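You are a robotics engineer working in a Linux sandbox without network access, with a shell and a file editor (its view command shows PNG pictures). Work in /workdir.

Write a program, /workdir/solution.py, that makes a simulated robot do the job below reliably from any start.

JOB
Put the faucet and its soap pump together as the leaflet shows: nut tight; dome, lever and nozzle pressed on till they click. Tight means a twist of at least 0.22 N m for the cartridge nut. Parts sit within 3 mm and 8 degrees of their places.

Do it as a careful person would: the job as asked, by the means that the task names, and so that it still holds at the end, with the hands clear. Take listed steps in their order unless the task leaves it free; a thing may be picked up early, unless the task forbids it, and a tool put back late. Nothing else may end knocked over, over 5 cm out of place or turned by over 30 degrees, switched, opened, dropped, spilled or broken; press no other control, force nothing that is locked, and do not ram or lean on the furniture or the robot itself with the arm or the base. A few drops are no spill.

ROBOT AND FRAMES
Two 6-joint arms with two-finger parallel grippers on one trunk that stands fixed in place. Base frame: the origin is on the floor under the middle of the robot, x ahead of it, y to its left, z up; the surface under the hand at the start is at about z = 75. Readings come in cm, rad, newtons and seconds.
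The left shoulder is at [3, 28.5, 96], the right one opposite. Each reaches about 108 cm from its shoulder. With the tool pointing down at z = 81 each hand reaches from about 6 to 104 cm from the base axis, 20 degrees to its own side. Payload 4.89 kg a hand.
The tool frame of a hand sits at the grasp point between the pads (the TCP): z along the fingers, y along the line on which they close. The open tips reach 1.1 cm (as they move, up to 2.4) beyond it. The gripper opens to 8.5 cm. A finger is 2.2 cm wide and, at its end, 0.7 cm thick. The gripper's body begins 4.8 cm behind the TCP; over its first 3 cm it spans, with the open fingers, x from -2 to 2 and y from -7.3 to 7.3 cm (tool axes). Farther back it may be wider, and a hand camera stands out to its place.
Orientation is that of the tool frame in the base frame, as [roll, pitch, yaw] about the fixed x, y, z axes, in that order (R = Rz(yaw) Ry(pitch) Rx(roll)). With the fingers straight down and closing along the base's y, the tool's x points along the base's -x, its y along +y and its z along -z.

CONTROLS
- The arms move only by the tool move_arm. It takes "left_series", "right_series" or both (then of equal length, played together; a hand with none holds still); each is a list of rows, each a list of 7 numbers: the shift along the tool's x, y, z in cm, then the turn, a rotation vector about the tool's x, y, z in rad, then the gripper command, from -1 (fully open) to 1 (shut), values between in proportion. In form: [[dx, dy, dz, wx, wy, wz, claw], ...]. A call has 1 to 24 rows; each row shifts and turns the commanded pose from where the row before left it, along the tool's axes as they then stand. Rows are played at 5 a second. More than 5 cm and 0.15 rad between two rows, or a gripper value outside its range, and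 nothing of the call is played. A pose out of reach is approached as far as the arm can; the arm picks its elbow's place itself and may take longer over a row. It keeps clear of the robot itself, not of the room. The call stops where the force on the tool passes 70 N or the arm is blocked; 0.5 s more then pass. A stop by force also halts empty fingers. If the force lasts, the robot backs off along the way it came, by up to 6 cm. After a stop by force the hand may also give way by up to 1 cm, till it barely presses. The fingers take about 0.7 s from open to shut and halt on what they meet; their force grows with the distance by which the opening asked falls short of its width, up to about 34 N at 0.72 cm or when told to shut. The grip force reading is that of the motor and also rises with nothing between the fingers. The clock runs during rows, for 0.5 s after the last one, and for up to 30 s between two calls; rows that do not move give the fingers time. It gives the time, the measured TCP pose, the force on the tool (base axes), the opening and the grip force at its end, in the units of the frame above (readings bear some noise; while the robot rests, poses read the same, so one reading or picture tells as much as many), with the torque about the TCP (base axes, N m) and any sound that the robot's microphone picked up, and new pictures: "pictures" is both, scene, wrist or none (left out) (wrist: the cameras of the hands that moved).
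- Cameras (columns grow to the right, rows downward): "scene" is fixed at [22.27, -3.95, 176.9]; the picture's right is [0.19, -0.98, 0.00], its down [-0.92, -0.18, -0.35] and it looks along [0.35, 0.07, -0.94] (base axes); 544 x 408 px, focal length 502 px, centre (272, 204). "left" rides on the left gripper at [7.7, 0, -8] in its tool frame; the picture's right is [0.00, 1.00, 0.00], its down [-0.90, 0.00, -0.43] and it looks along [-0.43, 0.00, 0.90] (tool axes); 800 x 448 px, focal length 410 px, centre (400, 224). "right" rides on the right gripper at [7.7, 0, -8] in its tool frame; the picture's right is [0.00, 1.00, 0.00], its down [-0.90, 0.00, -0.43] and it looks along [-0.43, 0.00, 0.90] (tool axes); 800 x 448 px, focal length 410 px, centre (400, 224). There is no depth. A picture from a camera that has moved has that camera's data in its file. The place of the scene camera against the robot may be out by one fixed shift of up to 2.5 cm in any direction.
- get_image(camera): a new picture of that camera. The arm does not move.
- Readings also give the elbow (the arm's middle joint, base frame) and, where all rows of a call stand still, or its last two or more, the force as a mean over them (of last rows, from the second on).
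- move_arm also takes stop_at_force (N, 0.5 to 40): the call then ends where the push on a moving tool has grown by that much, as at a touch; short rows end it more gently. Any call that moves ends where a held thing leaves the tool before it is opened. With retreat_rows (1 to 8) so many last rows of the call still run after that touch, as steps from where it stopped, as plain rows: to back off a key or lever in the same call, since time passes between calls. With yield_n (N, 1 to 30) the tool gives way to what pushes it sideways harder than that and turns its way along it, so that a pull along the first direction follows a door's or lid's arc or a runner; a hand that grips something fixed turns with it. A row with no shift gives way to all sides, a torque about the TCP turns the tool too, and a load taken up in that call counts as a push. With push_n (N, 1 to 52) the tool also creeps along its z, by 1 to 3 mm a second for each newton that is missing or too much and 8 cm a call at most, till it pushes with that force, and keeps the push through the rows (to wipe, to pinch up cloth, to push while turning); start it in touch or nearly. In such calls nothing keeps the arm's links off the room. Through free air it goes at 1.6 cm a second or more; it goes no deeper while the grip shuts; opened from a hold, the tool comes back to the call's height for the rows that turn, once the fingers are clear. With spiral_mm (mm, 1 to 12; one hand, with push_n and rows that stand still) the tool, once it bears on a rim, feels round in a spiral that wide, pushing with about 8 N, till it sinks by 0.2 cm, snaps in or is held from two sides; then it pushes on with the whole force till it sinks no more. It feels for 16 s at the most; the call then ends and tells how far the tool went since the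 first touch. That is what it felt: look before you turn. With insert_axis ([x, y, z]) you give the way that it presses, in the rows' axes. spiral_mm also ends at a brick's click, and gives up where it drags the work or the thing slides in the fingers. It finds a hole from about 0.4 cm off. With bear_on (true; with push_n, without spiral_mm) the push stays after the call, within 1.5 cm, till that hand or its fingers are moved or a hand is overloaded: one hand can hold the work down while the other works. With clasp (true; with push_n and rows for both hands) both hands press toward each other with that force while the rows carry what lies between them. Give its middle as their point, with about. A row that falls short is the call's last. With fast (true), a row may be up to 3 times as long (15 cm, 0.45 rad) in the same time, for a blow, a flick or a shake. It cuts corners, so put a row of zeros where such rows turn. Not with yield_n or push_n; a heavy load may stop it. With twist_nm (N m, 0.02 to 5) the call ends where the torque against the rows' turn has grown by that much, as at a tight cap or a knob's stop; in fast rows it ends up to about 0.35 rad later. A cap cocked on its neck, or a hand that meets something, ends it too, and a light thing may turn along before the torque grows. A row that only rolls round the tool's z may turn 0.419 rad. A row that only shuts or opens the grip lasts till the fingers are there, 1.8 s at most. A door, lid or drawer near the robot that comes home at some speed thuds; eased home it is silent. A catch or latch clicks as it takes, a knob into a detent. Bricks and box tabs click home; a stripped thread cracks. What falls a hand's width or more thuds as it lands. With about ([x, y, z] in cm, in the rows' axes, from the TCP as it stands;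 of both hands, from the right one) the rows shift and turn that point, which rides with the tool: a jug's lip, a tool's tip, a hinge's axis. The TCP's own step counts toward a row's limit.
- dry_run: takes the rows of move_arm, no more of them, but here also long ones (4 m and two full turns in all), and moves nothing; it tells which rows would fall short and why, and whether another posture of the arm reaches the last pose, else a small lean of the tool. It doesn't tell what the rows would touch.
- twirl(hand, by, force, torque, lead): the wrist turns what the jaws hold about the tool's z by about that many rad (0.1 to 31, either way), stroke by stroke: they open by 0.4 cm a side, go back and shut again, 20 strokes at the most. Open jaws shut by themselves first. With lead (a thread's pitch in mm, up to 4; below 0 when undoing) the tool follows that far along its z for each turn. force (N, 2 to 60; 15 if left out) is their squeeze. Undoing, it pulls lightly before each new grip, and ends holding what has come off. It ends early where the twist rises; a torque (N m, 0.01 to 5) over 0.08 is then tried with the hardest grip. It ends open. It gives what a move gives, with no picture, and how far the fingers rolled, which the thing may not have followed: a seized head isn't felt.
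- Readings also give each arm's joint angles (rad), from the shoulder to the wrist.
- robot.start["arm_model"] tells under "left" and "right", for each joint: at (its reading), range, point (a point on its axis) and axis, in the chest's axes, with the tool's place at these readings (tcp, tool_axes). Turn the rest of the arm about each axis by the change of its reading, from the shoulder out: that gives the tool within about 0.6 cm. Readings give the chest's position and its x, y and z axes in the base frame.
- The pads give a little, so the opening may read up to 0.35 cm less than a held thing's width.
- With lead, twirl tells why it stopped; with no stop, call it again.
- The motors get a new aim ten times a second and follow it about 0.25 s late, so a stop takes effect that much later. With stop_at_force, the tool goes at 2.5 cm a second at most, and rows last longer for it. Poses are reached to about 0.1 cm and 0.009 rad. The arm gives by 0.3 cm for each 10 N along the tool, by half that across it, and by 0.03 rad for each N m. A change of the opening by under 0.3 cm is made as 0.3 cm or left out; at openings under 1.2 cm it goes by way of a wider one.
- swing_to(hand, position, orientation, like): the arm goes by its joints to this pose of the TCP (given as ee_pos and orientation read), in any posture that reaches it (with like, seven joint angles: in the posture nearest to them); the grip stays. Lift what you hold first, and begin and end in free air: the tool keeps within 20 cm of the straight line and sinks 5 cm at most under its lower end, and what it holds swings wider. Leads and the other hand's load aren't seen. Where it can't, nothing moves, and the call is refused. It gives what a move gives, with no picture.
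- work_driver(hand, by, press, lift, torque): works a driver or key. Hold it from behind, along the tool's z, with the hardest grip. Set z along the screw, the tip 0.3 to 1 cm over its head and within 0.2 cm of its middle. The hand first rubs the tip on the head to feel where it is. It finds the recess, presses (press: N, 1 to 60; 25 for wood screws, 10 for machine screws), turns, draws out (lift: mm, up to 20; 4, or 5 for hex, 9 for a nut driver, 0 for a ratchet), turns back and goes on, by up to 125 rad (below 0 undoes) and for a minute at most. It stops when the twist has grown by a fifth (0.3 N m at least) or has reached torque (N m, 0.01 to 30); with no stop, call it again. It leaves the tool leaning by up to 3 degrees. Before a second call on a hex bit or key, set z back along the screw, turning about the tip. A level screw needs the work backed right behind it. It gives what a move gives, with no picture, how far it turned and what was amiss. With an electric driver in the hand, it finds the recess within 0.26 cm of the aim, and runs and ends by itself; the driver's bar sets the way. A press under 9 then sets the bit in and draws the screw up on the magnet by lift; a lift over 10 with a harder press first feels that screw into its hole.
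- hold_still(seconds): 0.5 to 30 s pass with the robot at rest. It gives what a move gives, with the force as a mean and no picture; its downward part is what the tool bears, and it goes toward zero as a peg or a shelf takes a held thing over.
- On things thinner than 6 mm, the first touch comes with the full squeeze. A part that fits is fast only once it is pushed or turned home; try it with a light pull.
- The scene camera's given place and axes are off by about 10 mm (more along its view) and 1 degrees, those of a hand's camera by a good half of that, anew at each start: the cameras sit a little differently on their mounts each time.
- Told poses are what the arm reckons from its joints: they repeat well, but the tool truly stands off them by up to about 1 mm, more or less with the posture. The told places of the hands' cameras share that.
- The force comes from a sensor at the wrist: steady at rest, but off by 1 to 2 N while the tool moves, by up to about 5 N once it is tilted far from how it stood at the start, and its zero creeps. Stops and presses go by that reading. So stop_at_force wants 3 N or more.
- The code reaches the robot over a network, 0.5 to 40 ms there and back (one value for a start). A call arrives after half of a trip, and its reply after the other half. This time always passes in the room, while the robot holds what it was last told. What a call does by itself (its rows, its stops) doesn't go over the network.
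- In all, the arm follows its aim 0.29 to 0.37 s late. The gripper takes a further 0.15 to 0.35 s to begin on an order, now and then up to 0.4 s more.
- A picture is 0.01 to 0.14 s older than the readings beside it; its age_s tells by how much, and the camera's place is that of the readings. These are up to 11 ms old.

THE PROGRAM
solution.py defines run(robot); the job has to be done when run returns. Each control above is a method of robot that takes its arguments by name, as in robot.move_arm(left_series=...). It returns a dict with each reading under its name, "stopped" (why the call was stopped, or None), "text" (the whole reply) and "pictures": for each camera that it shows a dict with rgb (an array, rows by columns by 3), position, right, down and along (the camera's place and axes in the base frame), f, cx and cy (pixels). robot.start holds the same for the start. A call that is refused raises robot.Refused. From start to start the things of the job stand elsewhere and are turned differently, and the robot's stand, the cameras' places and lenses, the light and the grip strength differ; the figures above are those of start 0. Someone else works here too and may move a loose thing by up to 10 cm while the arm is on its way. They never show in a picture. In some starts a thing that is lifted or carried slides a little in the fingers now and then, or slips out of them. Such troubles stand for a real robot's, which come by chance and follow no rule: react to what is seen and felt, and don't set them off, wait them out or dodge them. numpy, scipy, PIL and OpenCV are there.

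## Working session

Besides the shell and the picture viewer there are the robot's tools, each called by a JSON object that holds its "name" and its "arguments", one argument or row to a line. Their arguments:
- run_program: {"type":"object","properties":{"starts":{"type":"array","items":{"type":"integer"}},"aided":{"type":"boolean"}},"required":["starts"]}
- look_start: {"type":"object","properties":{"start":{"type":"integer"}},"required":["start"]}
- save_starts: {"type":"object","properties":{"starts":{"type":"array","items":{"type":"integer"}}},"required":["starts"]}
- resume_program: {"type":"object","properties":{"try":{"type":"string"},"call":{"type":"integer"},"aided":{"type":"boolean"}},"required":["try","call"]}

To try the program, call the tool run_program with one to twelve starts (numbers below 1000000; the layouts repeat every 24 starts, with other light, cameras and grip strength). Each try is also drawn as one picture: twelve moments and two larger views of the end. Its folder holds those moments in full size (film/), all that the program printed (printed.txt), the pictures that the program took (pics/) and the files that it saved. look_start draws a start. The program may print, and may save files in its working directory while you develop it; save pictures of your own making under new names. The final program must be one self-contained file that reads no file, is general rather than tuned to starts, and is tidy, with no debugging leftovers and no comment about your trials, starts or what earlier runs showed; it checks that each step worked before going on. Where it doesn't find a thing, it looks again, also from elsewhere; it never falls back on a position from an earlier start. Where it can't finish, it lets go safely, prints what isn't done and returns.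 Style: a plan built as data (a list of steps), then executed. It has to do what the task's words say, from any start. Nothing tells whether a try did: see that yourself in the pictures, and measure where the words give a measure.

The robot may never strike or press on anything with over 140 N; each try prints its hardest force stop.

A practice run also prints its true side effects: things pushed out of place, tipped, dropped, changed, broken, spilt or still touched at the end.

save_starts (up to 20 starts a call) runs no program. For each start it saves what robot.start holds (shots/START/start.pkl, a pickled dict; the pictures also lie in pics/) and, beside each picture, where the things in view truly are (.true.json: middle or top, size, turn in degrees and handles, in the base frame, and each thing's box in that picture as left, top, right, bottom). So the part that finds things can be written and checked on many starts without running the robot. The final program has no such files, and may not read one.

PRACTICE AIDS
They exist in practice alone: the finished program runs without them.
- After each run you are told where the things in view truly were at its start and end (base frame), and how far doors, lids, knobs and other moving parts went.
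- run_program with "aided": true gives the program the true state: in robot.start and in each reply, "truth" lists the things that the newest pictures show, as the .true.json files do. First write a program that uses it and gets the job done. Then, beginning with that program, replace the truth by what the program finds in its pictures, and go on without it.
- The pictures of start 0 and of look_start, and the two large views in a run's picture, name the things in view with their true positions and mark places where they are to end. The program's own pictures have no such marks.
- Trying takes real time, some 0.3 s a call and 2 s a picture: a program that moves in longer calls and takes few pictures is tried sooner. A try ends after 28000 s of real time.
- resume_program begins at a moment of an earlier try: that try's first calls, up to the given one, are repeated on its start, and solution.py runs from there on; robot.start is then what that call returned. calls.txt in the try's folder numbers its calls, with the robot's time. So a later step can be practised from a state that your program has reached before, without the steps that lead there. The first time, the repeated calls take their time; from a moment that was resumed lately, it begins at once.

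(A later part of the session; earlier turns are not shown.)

```bash
cd /workdir && cat dev/p6_planner.py dev/p7_scout.py
```

```text
# ------------------------------------------------------------------------------------- planning

APPROACH = 7.0
SPINS = np.arange(-12, 12) * np.pi / 12
STEEPEST = 1.0          # how far the fingers may slant from the vertical


@dataclass(eq=False)
class Grasp:
    """One way to take a thing and to bring it to a goal."""
    arm: Arm
    thing: Thing
    kind: Kind
    grip: Grip
    hold: np.ndarray        # the tool's pose in the thing's frame
    opening: float
    goals: Callable         # for a hold and its width, the pairs of cost and pose that would do, cheapest first
    fitting: bool           # whether the goals are the thing's place in the assembly
    cost: float
    goal: np.ndarray = None
    slide: np.ndarray = None


def any_of(*poses):
    """Goals that are equally good, however the thing is held."""
    return lambda hold, width: [(0.0, pose) for pose in poses]


def cheapest(*options):
    return min(options, key=lambda option: option[0])


def crowding(clearance):
    return 3 * np.exp(min((0.2 - clearance) / 0.25, 6))


def hand_at(tool, opening):
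    return carry(tool, hand_skin(round(opening, 1)))


def above_table(tool, opening):
    """The tool pose raised as far as it takes to keep the hand off the table."""
    return shift(z=max(0, TABLE + 0.12 - hand_at(tool, opening)[:, 2].min())) @ tool


def fits_around(shape, hold, grip, opening):
    """Whether the hand gets round the shape and its pads close on nothing but the grip."""
    skin = carry(inverse(hold), shape.skin)
    return (fingers(round(grip.width, 1)).distance(skin).min() > -0.12
            and fingers(round(opening, 1)).distance(skin).min() > 0.15
            and shape.distance(hand_at(hold, opening)).min() > 0.15)


def holds(thing, kind, fitting):
    """The ways to put the pads on the thing, each with the cost of being awkward."""
    for rank, grip in enumerate(kind.grips[:1] if fitting else kind.grips):
        frame = thing.pose @ grip.frame
        spins = SPINS[::24 // grip.sides] if grip.sides else SPINS + heading(frame[2]) * (norm(frame[2, :2]) > 0.3)
        for spin, pitch in itertools.product(spins, SPINS[abs(SPINS) < (kind.slant if fitting else 4)]):
            tool = frame @ turn(Z, spin) @ DOWN @ turn(Y, pitch) @ shift(z=grip.reach - tip_reach(grip.width))
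            slant = lean(tool @ DOWN)
            if slant > STEEPEST:
                continue
            raised = above_table(tool, grip.width)
            rise, hold = raised[2, 3] - tool[2, 3], inverse(thing.pose) @ raised
            cost = 1.5 * slant + 6 * max(0, slant - 0.8) + 3 * rise + 0.5 * rank
            if fitting:
                cost += 4 * abs(pitch) + kind.keyed * 1.2 * (1 - hold[0, 0])
            for spare, narrow in ((1.4, 0), (0.7, 1.5)):
                if (rise < min(grip.reach + 0.05, 0.7)
                        and above_table(raised, grip.width + spare)[2, 3] < raised[2, 3] + 0.1):
                    yield cost + narrow, grip, hold, grip.width + spare


def attitude_to_set_down(kind, hold, opening):
    """The cost and pose of the best way to let a part go on the table so that it ends as upright as may be."""
    shape, axis, hand = kind.shape, hold[:3, 2], hand_at(hold, opening)
    best = 25.0, shape.lying(axis, TABLE + max(0, (hand @ axis).max() - (shape.skin @ axis).max() + 0.1))
    for rest in ways_to_lie(kind):
        if not kind.keyed:
            rest = carry(turn(Z, heading(axis)), rest)
        toward = rotvec(turn_onto(rest, axis))
        for tip in np.arange(0, min(norm(toward), 0.85) + 1e-6, 0.14):
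            down, beyond = (carry(turn(toward / (norm(toward) + 1e-9), angle), rest) for angle in (tip, tip + 0.15))
            if tip and angle_between(shape.settled(beyond), rest) > 0.3:
                break
            slant, fall = angle_between(down, axis), max(0, (hand @ down).max() - (shape.skin @ down).max() + 0.1)
            if slant < STEEPEST and fall < 0.6:
                cost = 5 * angle_between(rest, -Z) + 3 * tip + 1.5 * slant + 6 * max(0, slant - 0.8) + 3 * fall
                best = cheapest(best, (cost, shape.lying(down, TABLE + fall)))
    return best


class Planner:
    def __init__(self, bench, arms):
        self.bench, self.arms = bench, arms
        self.tried = []         # the tool poses of earlier grasps; a new try differs from them

    def arm_clearance(self, arm, tool):
        """How far the arm's links stay from everything, the other arm included."""
        points, radii = arm.links(tool)
        parked, parked_radii = self.arms[arm is self.arms[0]].links_at_home
        gaps = [points[:, 2] - TABLE, self.bench.clutter.query(points, distance_upper_bound=10)[0],
                (norm(points[:, None] - parked) - parked_radii).min(1) - 3]
        gaps += [thing.distance(points) for thing in self.bench.others()
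                 if norm(points - thing.middle).min() < thing.shape.reach + 10]
        return (np.min(gaps, axis=0) - radii).min()

    def clutter_gap(self, points):
        low = points[points[:, 2] < TABLE + 14]
        return self.bench.clutter.query(low, distance_upper_bound=3.4)[0].min(initial=3.4) - 0.4

    def is_free(self, arm, tool):
        hand = hand_at(tool, arm.opening)
        return (arm.reaches(tool) and self.arm_clearance(arm, tool) > 2
                and min(gap(hand, self.bench.others()), self.clutter_gap(hand)) > 2)

    def hand_cost(self, tool, opening, others):
        """How crowded it is for the hand at the pose and on its way down to there."""
        poses = [tool @ shift(z=-back) for back in (0, 2.5, 5, APPROACH)]
        poses.append(shift(z=5) @ poses[-1])
        points = np.vstack([hand_at(pose, opening) for pose in poses])
        return crowding(gap(points, others, 2)) + min(crowding(self.clutter_gap(points)), 8)

    def reach_cost(self, arm, tool):
        poses = tool, tool @ shift(z=-APPROACH)
        if not all(map(arm.reaches, poses)):
            return np.inf
        roll = abs(arm.roll(tool))
        return (crowding(min(self.arm_clearance(arm, pose) for pose in poses) - 1.5)
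                + 0.1 * roll + 2 * max(0, roll - 2.5) + 0.02 * norm(tool[:2, 3] - arm.base[:2]))

    def hidden_cost(self, thing, tool):
        """How much of the thing is hidden from the hand's camera on the way in."""
        skin, cost = thin(thing.skin, 30), 0.0
        for back, weight in ((APPROACH, 3), (0, 1.5)):
            eye = (tool @ shift(z=-back) @ CAMERA_MOUNT)[:3, 3]
            cost += weight * np.mean(np.any([other.hides(skin, eye) for other in self.bench.around(thing)], axis=0))
        return cost

    def place(self, grasp, start, bar):
        """The cost and pose of the grasp's best goal below the bar, for a tool that comes from start."""
        arm, best, others = grasp.arm, (bar, None), self.bench.others(grasp.thing)
        for cost, goal in itertools.islice(grasp.goals(grasp.hold, grasp.grip.width), 150):
            if cost + 1.5 >= best[0]:
                break
            tool = goal @ grasp.hold
            cost += self.reach_cost(arm, tool) + 0.2 * abs(arm.roll(tool) - arm.roll(start))
            if cost < best[0]:
                cost += self.hand_cost(tool @ shift(z=-1.0), grasp.grip.width + 0.8, others)
                best = cheapest(best, (cost, goal))
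        return best

    def hand_over(self, thing, spot, hand, opening):
        """The arm and the tool pose that come down best on the thing; hand is the tool's pose over the spot."""
        def cost(way):
            arm, tool = way
            return (self.reach_cost(arm, tool) + self.hidden_cost(thing, tool)
                    + self.hand_cost(tool, opening, self.bench.others(thing)) + 0.02 * pose_gap(arm.pose, tool))

        return min(itertools.product(self.arms, [spot @ turn(Z, spin) @ hand for spin in SPINS]), key=cost)

    def exits(self, thing):
        """The sideways shifts after which the thing lifts clear, as (cost, shift, way), cheapest first."""
        others, skin = self.bench.others(thing), thing.skin
        snug = min(gap(skin, others, 1), 0.25)
        found = []
        for length, angle in [(0, 0), *itertools.product((0.7, 1.5, 2.5, 4, 6), SPINS[::2])]:
            if found and 0.4 * length > found[0][0] + 1:
                break
            slide = length * turn(Z, angle)[:3, 0]
            way = [slide * share + 0.3 * Z for share in (0.3, 0.6, 1) if length] + [slide + z * Z for z in range(1, 14)]
            clearance = gap(np.vstack([skin + offset for offset in way]), others, 2) + 0.25 - snug
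            found = sorted([*found, (0.4 * length + crowding(clearance), slide, way)], key=lambda option: option[0])
        return found

    def way_out(self, grasp, exits):
        """The cost and the sideways shift of the best exit for hand and thing together."""
        others, hand = self.bench.others(grasp.thing), hand_at(grasp.thing.pose @ grasp.hold, grasp.grip.width)
        best = np.inf, np.zeros(3)
        for cost, slide, way in exits:
            if cost >= best[0]:
                break
            cost += crowding(gap(np.vstack([hand + offset for offset in way[::2]]), others, 2) + 0.3)
            best = cheapest(best, (cost, slide))
        return best

    def choose(self, things, kind, goals, fitting=False, lifting=True):
        """The cheapest way to take one of the things and bring it to one of the goals, or None."""
        best, bar = None, 60
        exits = {thing: self.exits(thing) if lifting else [(0, np.zeros(3), [np.zeros(3)])] for thing in things}
        options = [(cost + exits[thing][0][0], *option, thing)
                   for thing in things for cost, *option in holds(thing, kind, fitting)]
        for least, grip, hold, opening, thing in sorted(options, key=lambda option: option[0]):
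            tool = thing.pose @ hold
            if least + 2.5 >= bar or not fits_around(thing.shape, hold, grip, opening):
                continue
            goal_cost = next(iter(goals(hold, grip.width)), (np.inf,))[0] + 1.5
            reach = {arm: least + self.reach_cost(arm, tool) for arm in self.arms if least + goal_cost + 1 < bar}
            if min(reach.values(), default=np.inf) + goal_cost >= bar:
                continue
            crowd = self.hand_cost(tool, opening, self.bench.others(thing)) + self.hidden_cost(thing, tool)
            crowd += 1.5 * sum(pose_gap(tool, earlier) < 6 for earlier in self.tried)
            for arm in self.arms:
                grasp = Grasp(arm, thing, kind, grip, hold, opening, goals, fitting, reach[arm] + crowd)
                cost, grasp.goal = self.place(grasp, tool, bar - grasp.cost)
                if grasp.goal is not None:
                    extra, grasp.slide = self.way_out(grasp, exits[thing])
                    grasp.cost += cost + extra - exits[thing][0][0]
                    if grasp.cost < bar:
                        best, bar = grasp, grasp.cost
        return best

    def resting_places(self, thing, kind, keep_clear=()):
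        """Goals on the bare bench, near the thing, away from the edges and with room for the hand all round."""
        bench = self.bench
        taken = cKDTree(np.vstack([other.skin[:, :2] for other in (*bench.others(thing), *keep_clear)]
                                  + [bench.clutter.data[:, :2]]))
        spots = bench.ground()[::6, ::6].reshape(-1, 3)
        rooms, insets = taken.query(spots[:, :2])[0], bench.inset(spots)
        costs = (0.06 * norm(spots - thing.middle) + 0.5 * np.maximum(0, min(kind.shape.reach + 5, 11) - rooms)
                 + 0.25 * np.maximum(0, 13 - insets))
        ranked = [(costs[i], spots[i, :2]) for i in np.argsort(costs) if rooms[i] > 4.5 and insets[i] > 7][:40]

        def goals(hold, width):
            cost, attitude = attitude_to_set_down(kind, hold, width)
            attitude = shift(*-carry(attitude, kind.shape.middle)[:2]) @ attitude
            for (extra, spot), yaw in itertools.product(ranked, SPINS[::2]):
                goal = shift(*spot) @ turn(Z, yaw) @ attitude
                skin = carry(goal, thin(kind.shape.skin, 40))
                if taken.query(skin[:, :2])[0].min() > 2.5 and bench.inset(skin).min() > 4:
                    yield cost + extra, goal
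        return goals

    def terrain(self, margin):
        """A function that tells by how much some points have to rise to pass over everything."""
        def cells(points):
            return tuple(np.clip(np.rint(2 * points[:, :2] + (0, 200)).astype(int), 0, (279, 399)).T)

        tops = np.vstack([self.bench.clutter.data, *(thing.skin for thing in self.bench.others())])
        heights = np.full((280, 400), TABLE, np.float32)
        np.maximum.at(heights, cells(tops), tops[:, 2])
        heights = cv2.dilate(heights, cv2.getStructuringElement(cv2.MORPH_ELLIPSE, (2 * round(2 * margin) + 1,) * 2))
        return lambda points: (heights[cells(points)] + margin - points[:, 2]).max()

    def route(self, arm, goal, step):
        """Waypoints to the goal that pass over everything; a part is carried as low as that allows."""
        lack = self.terrain(1.5 if arm.load else 3.0)
        body = hand_skin(round(max(arm.opening, (1 - arm.claw) * FULL_OPENING / 2), 1))
        poses = [arm.pose, *arm.way(goal, step=step)]
        heights = np.array([pose[2, 3] for pose in poses])
        if arm.load:
            body = np.vstack([body, arm.load.skin, arm.load.skin + arm.load_sag * Z])
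            heights[1:-1] = heights.min()

        def at(pose, height):
            return arm.reined(shift(z=height - pose[2, 3]) @ pose)

        def passing_height(pose, height):
            while height < 128:
                short = lack(carry(at(pose, height), body))
                if short < 0.05 and self.arm_clearance(arm, at(pose, height)) > 1:
                    return height
                height += short if short >= 0.05 else 1.0
            raise Trouble(f"there is no clear way for the {arm.name} arm")

        for spread in (3, 1):
            heights = ndimage.maximum_filter1d(list(map(passing_height, poses, heights)), spread)
            heights = np.minimum(np.maximum.accumulate(heights), np.maximum.accumulate(heights[::-1])[::-1])
        return [*map(at, poses, heights), goal]


# -------------------------------------------------------------------------------- looking around

LIKELY, CERTAIN = 0.45, 0.58


class Scout:
    """Moves the hands about and finds out where things are."""

    def __init__(self, robot):
        self.arms = [Arm(robot, "right"), Arm(robot, "left")]
        self.bench = self.planner = None
        self.views = []

    def arm_for(self, spot):
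        return self.arms[int(spot[1] > 0)]

    def travel(self, arm, goal):
        if self.planner:
            step = 1.4 if arm.load else 3.5
            arm.follow(*self.planner.route(arm, goal, step), step=step)
        else:
            arm.follow(arm.at_height(max(106, arm.height)), goal)

    def park(self, arm):
        if not arm.is_at(arm.home, 1):
            self.travel(arm, arm.home)

    def move(self, arm, goal):
        self.park(self.arms[arm is self.arms[0]])
        self.travel(arm, goal)

    def look_from(self, arm, pose):
        self.move(arm, pose)
        return arm.look()

    def look_down(self, arm, spot):
        """Looks from high above the spot, or from as near to it as the arm reaches."""
        return self.look_from(arm, arm.reined(camera_above((*spot[:2], TABLE), 43, arm.side * np.pi / 2)))

    def sweep(self, arm):
        """Looks at the deck from three sides, and down on this arm's half of the bench."""
        deck, views = self.bench.deck.pose, []
        middle = carry(deck, (0, 4, 0))
        for side in (-1.1, 0, 1.1):
            poses = (camera_above(middle, 33 / np.cos(slant), heading(middle - arm.base) + side * share, slant)
                     for share, slant in ((1, 0.445), (0.8, 0.55), (0.6, 0.65), (0.4, 0.75)))
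            views += [self.look_from(arm, pose) for pose in itertools.islice(filter(arm.reaches, poses), 1)]
        spots = sorted((carry(deck, (x, y, 0)) for x in (-12, 12) for y in (-22, -2, 18, 38)),
                       key=lambda spot: arm.side * round(spot[1], -1))
        return views + [self.look_down(arm, spot) for spot in spots[4:]]

    def close_views(self, spot):
        """Looks at the spot from above and from two sides, with the hand that comes closest."""
        def viewpoints(arm):
            found = []
            for side, slant in ((-1.6, 0.5), (0, 0.1), (1.6, 0.5)):
                poses = (arm.reined(camera_above(spot, distance, heading(spot - arm.base) + share * side, slant))
                         for distance in (27, 32, 38) for share in (1, 0.6, 1.4))
                found += itertools.islice((pose for pose in poses if self.planner.is_free(arm, pose)), 1)
            return found

        options = {arm: viewpoints(arm) for arm in sorted(self.arms, key=lambda arm: norm(arm.pose[:3, 3] - spot))}
        arm = max(options, key=lambda arm: round(sum(20 / norm(pose[:3, 3] - spot) for pose in options[arm])))
        return [self.look_from(arm, pose) for pose in options[arm]] or [self.look_down(arm, spot)]

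    def find_deck(self):
        for spot in ((66, -3), (60, -28), (60, 25), (82, -3), (45, -3)):
            view = self.look_down(self.arm_for(spot), spot)
            atlas = Atlas([view], np.subtract(spot, (28, 22)), np.add(spot, (28, 22)))
            deck = best_of(fit(place, [view], [1, 1, 1, 0.02, 0.02, 0.1], (6, 5, *FINE[:4]))
                           for place in atlas.search(DECK, [shift(z=DECK_TOP)], all_yaws(DECK), 3))
            if deck.score > 0.52:
                self.bench, self.views = Bench(Thing(DECK, level(deck.pose, DECK_TOP))), [view]
                return
        raise Trouble("the deck was not found")

    def calibrate(self, arm, widths):
        """Finds the deck's place and the camera's true seat on the hand together."""
        deck = self.bench.deck
        views = [view for view in self.views if view.camera is arm.camera and view.holds(view.project(deck.middle), 60)]
        deck = fit(deck, views, [1, 1, 0.03, 0.002, 0.002, 0.1], widths, camera=arm.camera)
        if deck.score < 0.5:
            arm.camera = Camera()
            raise Trouble(f"the {arm.name} camera could not be calibrated")
        self.bench.deck = Thing(DECK, level(deck.pose, DECK_TOP))

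    def survey(self, _step):
        self.planner = None
        self.find_deck()
        bench = self.bench
        for arm in self.arms:
            self.views += self.sweep(arm)
            self.calibrate(arm, (14, 12, 10, 8, 6, 5, *FINE))
        bench.find_leaflet(self.views)
        bench.find_outline(self.views)
        self.planner = Planner(bench, self.arms)
        for arm in self.arms[::-1]:
            over = carry(bench.deck.pose, (0, 0, 14))
            poses = [shift(*over) @ turn(Z, heading(over - arm.base) + side) @ DOWN for side in (-0.8, 0.8)]
            self.views += [self.look_from(arm, arm.reined(pose)) for pose in poses]
            self.calibrate(arm, (6, 5, *FINE))
        bench.find_standing(LOOSE, self.views, *bench.area())
        self.find_missing(self.views, *bench.area())
        bench.find_clutter(self.views)

    def examine(self, kind, spot, hints=()):
        """The likeliest pose of a part near the spot, seen from close by; hints are poses to try as well."""
        bench, views = self.bench, self.close_views(spot)
        hinted = [bench.refit(Thing(kind.shape, pose), kind, views, kind.slack) for pose in hints
                  if norm((carry(pose, kind.shape.middle) - spot)[:2]) < 6]
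        found = [Thing(kind.shape, shift(*spot)), *hinted]
        for leaning in (False, True):
            if best_of(found).score < (CERTAIN if leaning else 0.7):
                found += bench.find_fallen(kind, views, spot - 5, spot + 5, leaning)
        return max(found, key=lambda thing: thing.score + 0.08 * (thing in hinted))

    def search(self, kind, views, low, high, hints=()):
        """Examines the few places where the views may show a part; returns the best find."""
        bench = self.bench
        places = bench.find_fallen(kind, views, low, high)
        places += [bench.refit(Thing(kind.shape, pose), kind, views, kind.slack) for pose in hints]
        best = Thing(kind.shape, np.eye(4))
        for _ in range(3):
            if places and best.score < CERTAIN:
                spot = best_of(places).middle
                best = best_of([best, self.examine(kind, spot, hints)])
                places = [place for place in places if norm((place.middle - spot)[:2]) > 4]
        return best

    def find_missing(self, views, low, high, hints=None, enough=LIKELY):
        """Looks for all that is unaccounted for; hints holds, by kind, poses to try as well."""
        bench = self.bench
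        bench.find_standing([kind for kind in bench.missing() if not kind.grips], views, low, high)
        for kind in bench.missing():
            if kind.grips:
                thing = self.search(kind, views, low, high, (hints or {}).get(kind, ()))
                if thing.score > enough:
                    bench.loose[thing] = kind

    def look_around(self, spot, hints):
        """Takes stock again of what lies near the spot."""
        views = [self.look_down(self.arm_for(spot), spot + offset) for offset in (-9 * X, 9 * X)]
        for known in self.bench.fitted_as(spout):
            seen = self.bench.swivelled(known, views)
            if seen.score > LIKELY:
                self.bench.update(known, seen)
        self.bench.forget_vanished(views)
        self.find_missing(views, spot - 20, spot + 20, hints)

    def look_everywhere(self, hints, enough):
        views = [view for arm in self.arms for view in self.sweep(arm)]
        self.bench.forget_vanished(views)
        self.find_missing(views, *self.bench.area(), hints, enough)
```

```bash
cd /workdir && cat dev/p5_bench.py dev/p2_models.py
```

```text
# --------------------------------------------------------------------------------------- bench

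SEEN = 0.36
FINE = (4, 3, 2, 1.5, 1, 1)
LOOSELY = (0.6, 0.6, 0.4, 0.15, 0.15, 0.2)


def level(pose, height):
    """The pose stood upright at a height."""
    return shift(*pose[:2, 3], height) @ turn(Z, heading(pose[:3, 0]))


def best_of(things):
    return max(things, key=lambda thing: thing.score, default=None)


def turned_to_key(thing, views, screens):
    """A cartridge turned about its axis to where the views show its white key."""
    key = np.array([(1.68, y, z) for y in (-0.1, 0.1) for z in np.linspace(1.1, 2.8, 5)])
    body = Thing(Shape(thing.shape.solids[:1]), thing.pose)
    yaws, scores = np.arange(-36, 36) * np.pi / 36, []
    for yaw in yaws:
        points, beyond = (carry(thing.pose @ turn(Z, yaw), key + out * X) for out in (0, 0.6))
        white = []
        for view in views:
            seen = points[view.shows(points, (body, *screens)) & view.shows(beyond, screens)]
            on_body = body.hides(1.3 * seen - 0.3 * view.eye, view.eye)
            white += list(np.maximum(view.tint_at(seen, PLAIN) - 1.5 * view.tint_at(seen, BENCH) * ~on_body, 0))
        scores.append((sum(white) + 0.6 + 0.4 * np.exp(-(yaw / 0.15) ** 2)) / (len(white) + 3))
    yaw = yaws[np.argmax(ndimage.gaussian_filter1d(scores, 1.0, mode="wrap"))]
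    return Thing(thing.shape, thing.pose @ turn(Z, yaw))


class Bench:
    """What is known of the workplace."""

    def __init__(self, deck):
        self.deck = deck
        self.leaflet = None
        self.loose = {}         # thing: kind
        self.fitted = []
        self.outline = None     # the bench's corners in the deck's frame
        self.clutter = cKDTree(np.zeros((1, 3)))

    @property
    def fixed(self):
        stand = [Thing(LEAFLET_STAND, self.leaflet.pose)] if self.leaflet else []
        return [self.deck, Thing(DECK_FEET, self.deck.pose), *stand, *self.fitted]

    def others(self, thing=None):
        return [other for other in (*self.fixed, *self.loose) if other is not thing]

    def around(self, thing):
        """The things that may hide this one."""
        return [other for other in self.others(thing)
                if norm((other.middle - thing.middle)[:2]) < other.shape.reach + thing.shape.reach + 6]

    def area(self, xs=(-36, 34), ys=(-42, 56)):
        corners = carry(self.deck.pose, [(x, y, 0) for x in xs for y in ys])
        return corners.min(0), corners.max(0)

    def find_leaflet(self, views):
        atlas = Atlas(views, *self.area((-36, -8), (-25, 25)), [self.deck], rim=23)
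        yaws = heading(self.deck.pose[:3, 0]) + np.arange(-0.3, 0.31, 0.02)
        found = best_of(fit(Thing(LEAFLET, foot.pose), views, [1, 3, 0.01, 0.001, 0.001, 0.05], (10, 8, 6, 4, 3, 2),
                            [self.deck]) for foot in atlas.search(LEAFLET_FOOT, [shift(z=TABLE)], yaws, 5))
        self.leaflet = found if found.score > 0.25 else None

    def refit(self, thing, kind, views, slack):
        """The thing fitted to the four nearest views that show it."""
        screens = self.around(thing)
        shares = {view: view.share_of(thing, screens) for view in views}
        near = sorted((view for view in views if shares[view] > 0.3),
                      key=lambda view: norm(view.eye - thing.middle) / shares[view])[:4]
        if not near:
            return Thing(thing.shape, thing.pose)
        if kind is cartridge:
            thing = turned_to_key(fit(thing, near, slack, FINE[:3], screens), views, screens)
        widths = FINE if min(norm(view.eye - thing.middle) for view in near) > 34 else (7, 6, 5, *FINE)
        return self.judged(fit(thing, near, slack, widths, screens), near, screens)

    def judged(self, thing, views, screens):
        """The thing scored without the edges that the assembly would show anyway."""
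        assembly = [self.deck, *self.fitted]
        if thing.score > 0.3 and gap(thin(thing.skin, 150), assembly, 1) < 1:
            thing.score = support(thing, views, screens, assembly)
        return thing

    def swivelled(self, known, views):
        """A fitted part, turned about its axis to where the views show it."""
        starts = [Thing(known.shape, known.pose @ turn(Z, spin)) for spin in np.arange(-10, 11) * 0.13]
        slack, screens = (0.05, 0.05, 0.05, 0.005, 0.005, 0.2), self.around(known)
        found = [fit(start, views, slack, (7, 6, 5, *FINE), screens, known.pose) for start in starts
                 if any(view.share_of(start) > 0.6 for view in views)]
        return best_of([Thing(known.shape, known.pose), *found])

    def missing(self):
        kinds = list(LOOSE)
        for shape in (thing.shape for thing in (*self.loose, *self.fitted)):
            kinds.remove(next(kind for kind in kinds if kind.shape is shape))
        return kinds

    def find_standing(self, kinds, views, low, high):
        """Searches the views for things of these kinds that lie as they were laid out."""
        atlas = Atlas(views, low, high, self.fixed)
        for kind in kinds:
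            places = atlas.search(kind.shape, kind.rests, all_yaws(kind.shape) if kind.keyed else [0], 5, self.bears)
            found = best_of(self.refit(place, kind, views, kind.slack) for place in places)
            if found and found.score > SEEN and self.bears(found):
                self.loose[found] = kind

    def find_fallen(self, kind, views, low, high, leaning=False):
        """The likely poses of a part that may lie any way up, on the bench or on something else."""
        atlas = Atlas(views, low, high, self.fixed)
        heights = (TABLE, DECK_TOP) if leaning else (TABLE, TABLE + 1.2, DECK_TOP)
        rests = [*kind.rests, *(kind.shape.lying(down, z) for down in ways_to_lie(kind, leaning) for z in heights)]
        places = atlas.search(kind.shape, rests, all_yaws(kind.shape), 16, self.bears)
        return list(filter(self.bears, (self.refit(place, kind, views, LOOSELY) for place in places)))

    def bears(self, thing):
        """Whether the thing could lie so: over the bench, on it or on something, and not inside anything."""
        skin = thing.skin
        bottom, underside = skin[:, 2].min(), thin(skin[skin[:, 2] < thing.middle[2] + 0.1], 150)
        touches = bottom < TABLE + 0.5 or gap(underside, [self.deck, *self.fitted, *self.loose], 1) < 0.5
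        return (self.inset(thing.middle) > -3 and touches and bottom > TABLE - 0.6
                and not overlaps(thing, self.others()))

    def inset(self, points):
        """How far the points lie inside the bench's edges."""
        local, (low, high) = carry(inverse(self.deck.pose), points)[..., :2], self.outline
        return np.minimum(local - low, high - local).min(-1)

    def fitted_as(self, kind):
        return [thing for thing in self.fitted if thing.shape is kind.shape]

    def of_kind(self, kind):
        return [thing for thing in self.loose if self.loose[thing] is kind]

    def supposing(self, gone, *fitted):
        """The bench as it would be without one thing and with more fitted ones."""
        bench = copy.copy(self)
        bench.loose = {thing: kind for thing, kind in self.loose.items() if thing is not gone}
        bench.fitted = [thing for thing in (*self.fitted, *fitted) if thing is not gone]
        return bench

    def update(self, old, new):
        if old in self.loose:
            self.loose[new] = self.loose.pop(old)
        else:
            self.fitted[self.fitted.index(old)] = new

    def forget(self, thing):
        self.loose.pop(thing, None)

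    def forget_vanished(self, views):
        """Drops the loose things whose places the views show without them; returns whether there were any."""
        gone = []
        for thing, kind in self.loose.items():
            screens = self.around(thing)
            clear = [view for view in views if view.share_of(thing, screens) > 0.6
                     and (view.eye - thing.middle)[2] > 0.65 * norm(view.eye - thing.middle)]
            if clear and fit(thing, clear, 0.3 * np.array(kind.slack), FINE[:3], screens).score < 0.2:
                gone.append(thing)
        for thing in gone:
            self.forget(thing)
        return bool(gone)

    def bareness(self, points, views, screens):
        """For each point, the best sign that bare bench shows behind it; below 0 where no view reaches."""
        bare = np.full(len(points), -1.0)
        for view in views:
            seen = view.holds(view.project(points))
            pixels = np.rint(view.project(points[seen])).astype(int)
            seen[seen] = view.open_area(screens, TABLE)[pixels[:, 1], pixels[:, 0]] > 0
            sign = np.maximum(view.tint_at(points[seen], BENCH), view.tint_at(points[seen], BLUE))
            bare[seen] = np.maximum(bare[seen], sign)
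        return bare

    def ground(self):
        low, high = self.area()
        return np.mgrid[low[0]:high[0]:0.5, low[1]:high[1]:0.5, TABLE:TABLE + 0.1][..., 0].transpose(1, 2, 0)

    def find_outline(self, views):
        """The rectangle round the fixed things and what most views show as bare bench."""
        atlas = Atlas(views, *self.area(), self.fixed, rim=0)
        bare = atlas.level(0)[BINS + BENCH] > 0.75 * 255
        patches, _ = ndimage.label(ndimage.binary_opening(bare, iterations=5))
        cells = np.argwhere((patches > 0) & (np.bincount(patches.ravel())[patches] > 1100))
        points = np.c_[atlas.origin + CELL * (cells - atlas.rim), np.full(len(cells), TABLE)]
        points = carry(inverse(self.deck.pose), np.vstack([points, *(thing.skin for thing in self.fixed)]))
        self.outline = points[:, :2].min(0), points[:, :2].max(0)

    def find_clutter(self, views):
        """Carves out what stands on the bench besides the known things."""
        grid = self.ground().reshape(-1, 3)
        bare = self.bareness(grid, views, self.others())
        grid = grid[(bare >= 0) & (bare < 0.4)]
        known = cKDTree(np.vstack([thing.skin[:, :2] for thing in self.others()]))
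        column = grid[(self.inset(grid) > 1) & (known.query(grid[:, :2])[0] > 1.2)]
        layers = [np.zeros((1, 3))]
        while len(column) and column[0, 2] < TABLE + 12:
            column = column + 0.75 * Z
            column = column[self.bareness(column, views, []) < 0.4]
            layers.append(column)
        self.clutter = cKDTree(np.vstack(layers))


# -------------------------------------------------------------------------------------- models
# Each part has its origin under the middle of its round body, z up as assembled and x to the front.

BRASS, BLUE, PLAIN, WOOD, BENCH = range(5)
DECK_TOP = TABLE + 7.0
PUMP_SEAT = 11.0
SPOUT_SEAT = shift(z=1.62)
NOZZLE_SEAT = shift(0, PUMP_SEAT, 2.65)
FULL_OPENING = 8.53


def disc(radius, z, x=0.0, y=0.0):
    return Round(z - 0.01, z, radius, frame=shift(x, y), rims="h")


DECK = Shape([Block((-5.42, 5.42), (-6.45, 14.87), (-2.55, 0), tint=PLAIN),
              Round(0, 0.58, 2.89, tint=PLAIN),
              Round(0.58, 4.6, 1.95, rims="", tint=BRASS),
              Round(4.6, 8.2, 1.95, bore=1.6, rims="h", tint=BRASS),
              Round(0, 1.18, 1.98, bore=1.0, frame=shift(y=PUMP_SEAT), tint=PLAIN)], step=0.35)
DECK_FEET = Shape([Block((-5, 5), (-6.0, -3.9), (-7, -2.5)), Block((-5, 5), (12.4, 14.5), (-7, -2.5)),
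                   Block((-1, 1), (-8.1, -6.0), (-7, -6.6)), Block((-1, 1), (14.5, 16.6), (-7, -6.6))], step=1.0)
RING = Shape([Round(0, 0.8, 2.57, bore=2.07, tint=PLAIN)])
SPOUT_PATH = [(2.2, 0, 1.72), (14.3, 0, 6.8), (15.2, 0, 6.85), (15.8, 0, 6.3), (16.0, 0, 5.3), (16.0, 0, 3.6)]
SPOUT = Shape([Round(0, 4.5, 2.57, bore=2.1, tint=PLAIN)] + pipe(SPOUT_PATH, 0.97, PLAIN), step=0.3)
CARTRIDGE = Shape([Round(0, 3.6, 1.47, tint=BLUE), Round(3.6, 4.95, 1.1, tint=BLUE),
                   Block((-0.48, 0.48), (-0.48, 0.48), (4.95, 6.48), tint=BRASS),
                   Block((1.3, 1.83), (-0.27, 0.27), (0.8, 3.1), tint=PLAIN)], step=0.15)
NUT = Shape([Round(0, 1.45, 2.42, bore=2.05, rims="l", tint=BRASS),
             Round(1.45, 1.8, 2.42, bore=1.15, rims="h", tint=BRASS)])
DOME = Shape([Round(0, 1.83, 2.84, bore=2.5, tint=PLAIN), Round(1.83, 2.35, 2.84, 2.6, bore=2.0, rims="", tint=PLAIN),
              Round(2.35, 2.7, 2.6, 1.95, bore=1.17, rims="", tint=PLAIN)], marks=[disc(1.17, 2.7)])
LEVER = Shape([Round(0, 1.55, 1.87, tint=PLAIN), Round(1.55, 2.37, 1.9, rims="h", tint=PLAIN),
               Round(2.37, 2.7, 1.9, 1.6, rims="h", tint=PLAIN),
               Block((1.5, 8.15), (-0.65, 0.65), (-0.25, 0.15), frame=shift(z=2.05) @ turn(Y, -0.21), tint=PLAIN)],
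              marks=[disc(0.25, 2.7, 0.6, 0.4), disc(0.25, 2.7, 0.6, -0.4)], step=0.2)
PUMP = Shape([Round(0, 3.0, 0.7, tint=PLAIN), Round(3.0, 4.36, 1.3, tint=PLAIN), Round(4.36, 5.84, 0.45, tint=PLAIN)],
             step=0.15)
NOZZLE = Shape([Round(0, 1.4, 1.23, tint=PLAIN), Round(1.4, 2.25, 1.27, rims="", tint=PLAIN),
                Round(2.25, 2.4, 1.27, 1.11, rims="h", tint=PLAIN)]
               + pipe([(1.1, 0, 1.85), (5.05, 0, 1.85), (5.6, 0, 1.25)], 0.26, PLAIN), step=0.15)
SPOUT_REST = Shape([Block((-11, 11), (-4, 4), (0, 1.2), tint=WOOD),
                    Round(1.2, 3.2, 1.87, frame=shift(-7.05), tint=WOOD),
                    Block((7.6, 10.15), (-1.38, 1.38), (1.2, 4.9), tint=WOOD)], step=0.5)
PUMP_BLOCK = Shape([Block((-2.5, 2.5), (-2.5, 2.5), (0, 2), tint=WOOD)], marks=[disc(0.85, 2.01)], step=0.35)
LEAFLET = Shape([Block((-0.4, 0), (-21, 21), (0, 30.4), frame=turn(Y, -0.52), tint=PLAIN)], step=1.0)
LEAFLET_FOOT = Shape([Block((-0.4, 0), (-21, 21), (0, 6), frame=turn(Y, -0.52), tint=PLAIN)], step=1.0)
LEAFLET_STAND = Shape([Block((-3.5, 0), (-21, 21), (0, 30.4), frame=turn(Y, -0.52)),
                       Block((-19.3, -6.5), (-21, 21), (0, 11)), Block((-18, -12.5), (-21, 21), (11, 22))], step=1.5)


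def tip_reach(opening):
    """How far the fingertips stand beyond the TCP."""
    return np.sqrt(5.75 ** 2 - (opening / 2 - 0.55) ** 2) - 3.3


def finger_solids(opening):
    inner, tip = opening / 2, tip_reach(opening)
    return [Block((-half, half), (side * inner, side * (inner + thick)), (tip - back, tip - front))
            for side in (-1, 1)
            for half, thick, back, front in ((1.1, 0.75, 3.8, 0), (0.8, 1.45, 4, 0.9), (1.5, 2.7, 6.2, 3.8))]


@functools.lru_cache(maxsize=None)
def fingers(opening):
    return Shape(finger_solids(opening), step=2.0)


@functools.lru_cache(maxsize=None)
def hand_skin(opening):
    """Points on the outside of the gripper, its camera and its mount, in the tool frame."""
    span = max(6.4, opening / 2 + 3)
    body = [Block((-2, 2), (-span, span), (-9.7, -4.8)), Round(-19, -9.5, 3.9),
            Block((-4.9, -2), (-1.7, 1.7), (-11.5, -7.6)), Block((4, 9.4), (-2.2, 2.2), (-12, -7.3))]
    return np.vstack([solid.skin(0.75) for solid in finger_solids(opening)] + [solid.skin(1.6) for solid in body])


@dataclass(frozen=True, eq=False)
class Grip:
    """A stretch of a part, along the z axis of the frame, that the pads may close on."""
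    frame: np.ndarray
    width: float
    reach: float            # how far the fingertips go beyond the frame's origin
    sides: int = 0          # how many flats it has, one facing the frame's y axis; 0 if it is round


@dataclass(frozen=True, eq=False)
class Kind:
    """A kind of loose thing. It is fitted by its first grip; the others serve to move and right it."""
    name: str
    shape: Shape
    keyed: bool = False     # whether it has a front
    grips: tuple = ()
    slant: float = 0.53     # how far the fingers may slant against its axis while it is fitted
    sag: float = 0.0        # how far it may slide down between the pads and still be held
    rests: tuple = (shift(z=TABLE),)
    slack: tuple = (0.5, 0.5, 0.08, 0.01, 0.01, 0.2)


SPOUT_RESTS = (*(shift(z=TABLE + z) @ turn(Y, dip) for dip, z in ((0, 1.2), (0.18, 0.45), (0.26, 0.66), (0.33, 2.0))),
               *(shift(z=TABLE + 2.5) @ turn(Y, 0.085) @ turn(X, roll) for roll in (np.pi / 2, -np.pi / 2)))
TUBE = shift(*SPOUT_PATH[0]) @ turn(Y, 1.173)
HANDLE = shift(z=2.0) @ turn(Y, np.pi / 2 - 0.21)

spout_rest = Kind("spout rest", SPOUT_REST, keyed=True)
pump_block = Kind("pump block", PUMP_BLOCK, keyed=True)
spout = Kind("spout", SPOUT, True,
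             (Grip(shift(z=2.9), 5.15, 1.6, 12),
              *(Grip(TUBE @ shift(z=along), 1.95, 0.8) for along in (3.8, 6.5, 9.5))),
             sag=2.5, rests=SPOUT_RESTS, slack=(0.7, 0.7, 0.5, 0.1, 0.1, 0.1))
nut = Kind("cartridge nut", NUT, False, (Grip(shift(z=0.9), 4.85, 0.58),), slant=0.1)
cartridge = Kind("cartridge", CARTRIDGE, True,
                 (Grip(shift(z=4.3), 2.2, 0.45), Grip(shift(z=2.4), 2.95, 0.6), Grip(shift(z=4.65), 2.2, 0.3)),
                 slant=0.3)
ring = Kind("bearing ring", RING, False, (Grip(shift(z=0.4), 5.15, 0.26),))
dome = Kind("dome", DOME, False, (Grip(shift(z=1.1), 5.7, 0.7),))
lever = Kind("lever", LEVER, True, (Grip(shift(z=1.3), 3.8, 0.8), Grip(HANDLE @ shift(z=3.9), 1.3, 0.5, 2),
                                    Grip(HANDLE @ shift(z=3.9) @ turn(Z, np.pi / 2), 0.4, 0.5, 2)))
pump = Kind("soap pump", PUMP, False, (Grip(shift(z=3.7), 2.6, 0.45),), slant=1.06)
nozzle = Kind("nozzle", NOZZLE, True,
              (Grip(shift(z=1.2), 2.55, 0.8), Grip(shift(2.9, 0, 1.85) @ turn(Y, np.pi / 2), 0.52, 0.45)))
LOOSE = (spout_rest, pump_block, spout, nut, cartridge, ring, ring, dome, lever, pump, nozzle)


@functools.lru_cache(maxsize=None)
def ways_to_lie(kind, leaning=False):
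    """The directions of a part that may point down after a fall: on a bare surface, or propped on something."""
    ways = []
    for down in (-Z, Z, *all_directions(300)):
        down = down if leaning else kind.shape.settled(down)
        if not kind.keyed:
            down = np.array([norm(down[:2]), 0, -abs(down[2]) if kind is ring else down[2]])
        if all(angle_between(down, way) > (0.3 if kind.keyed else 0.15) for way in ways):
            ways.append(down)
    return ways
```

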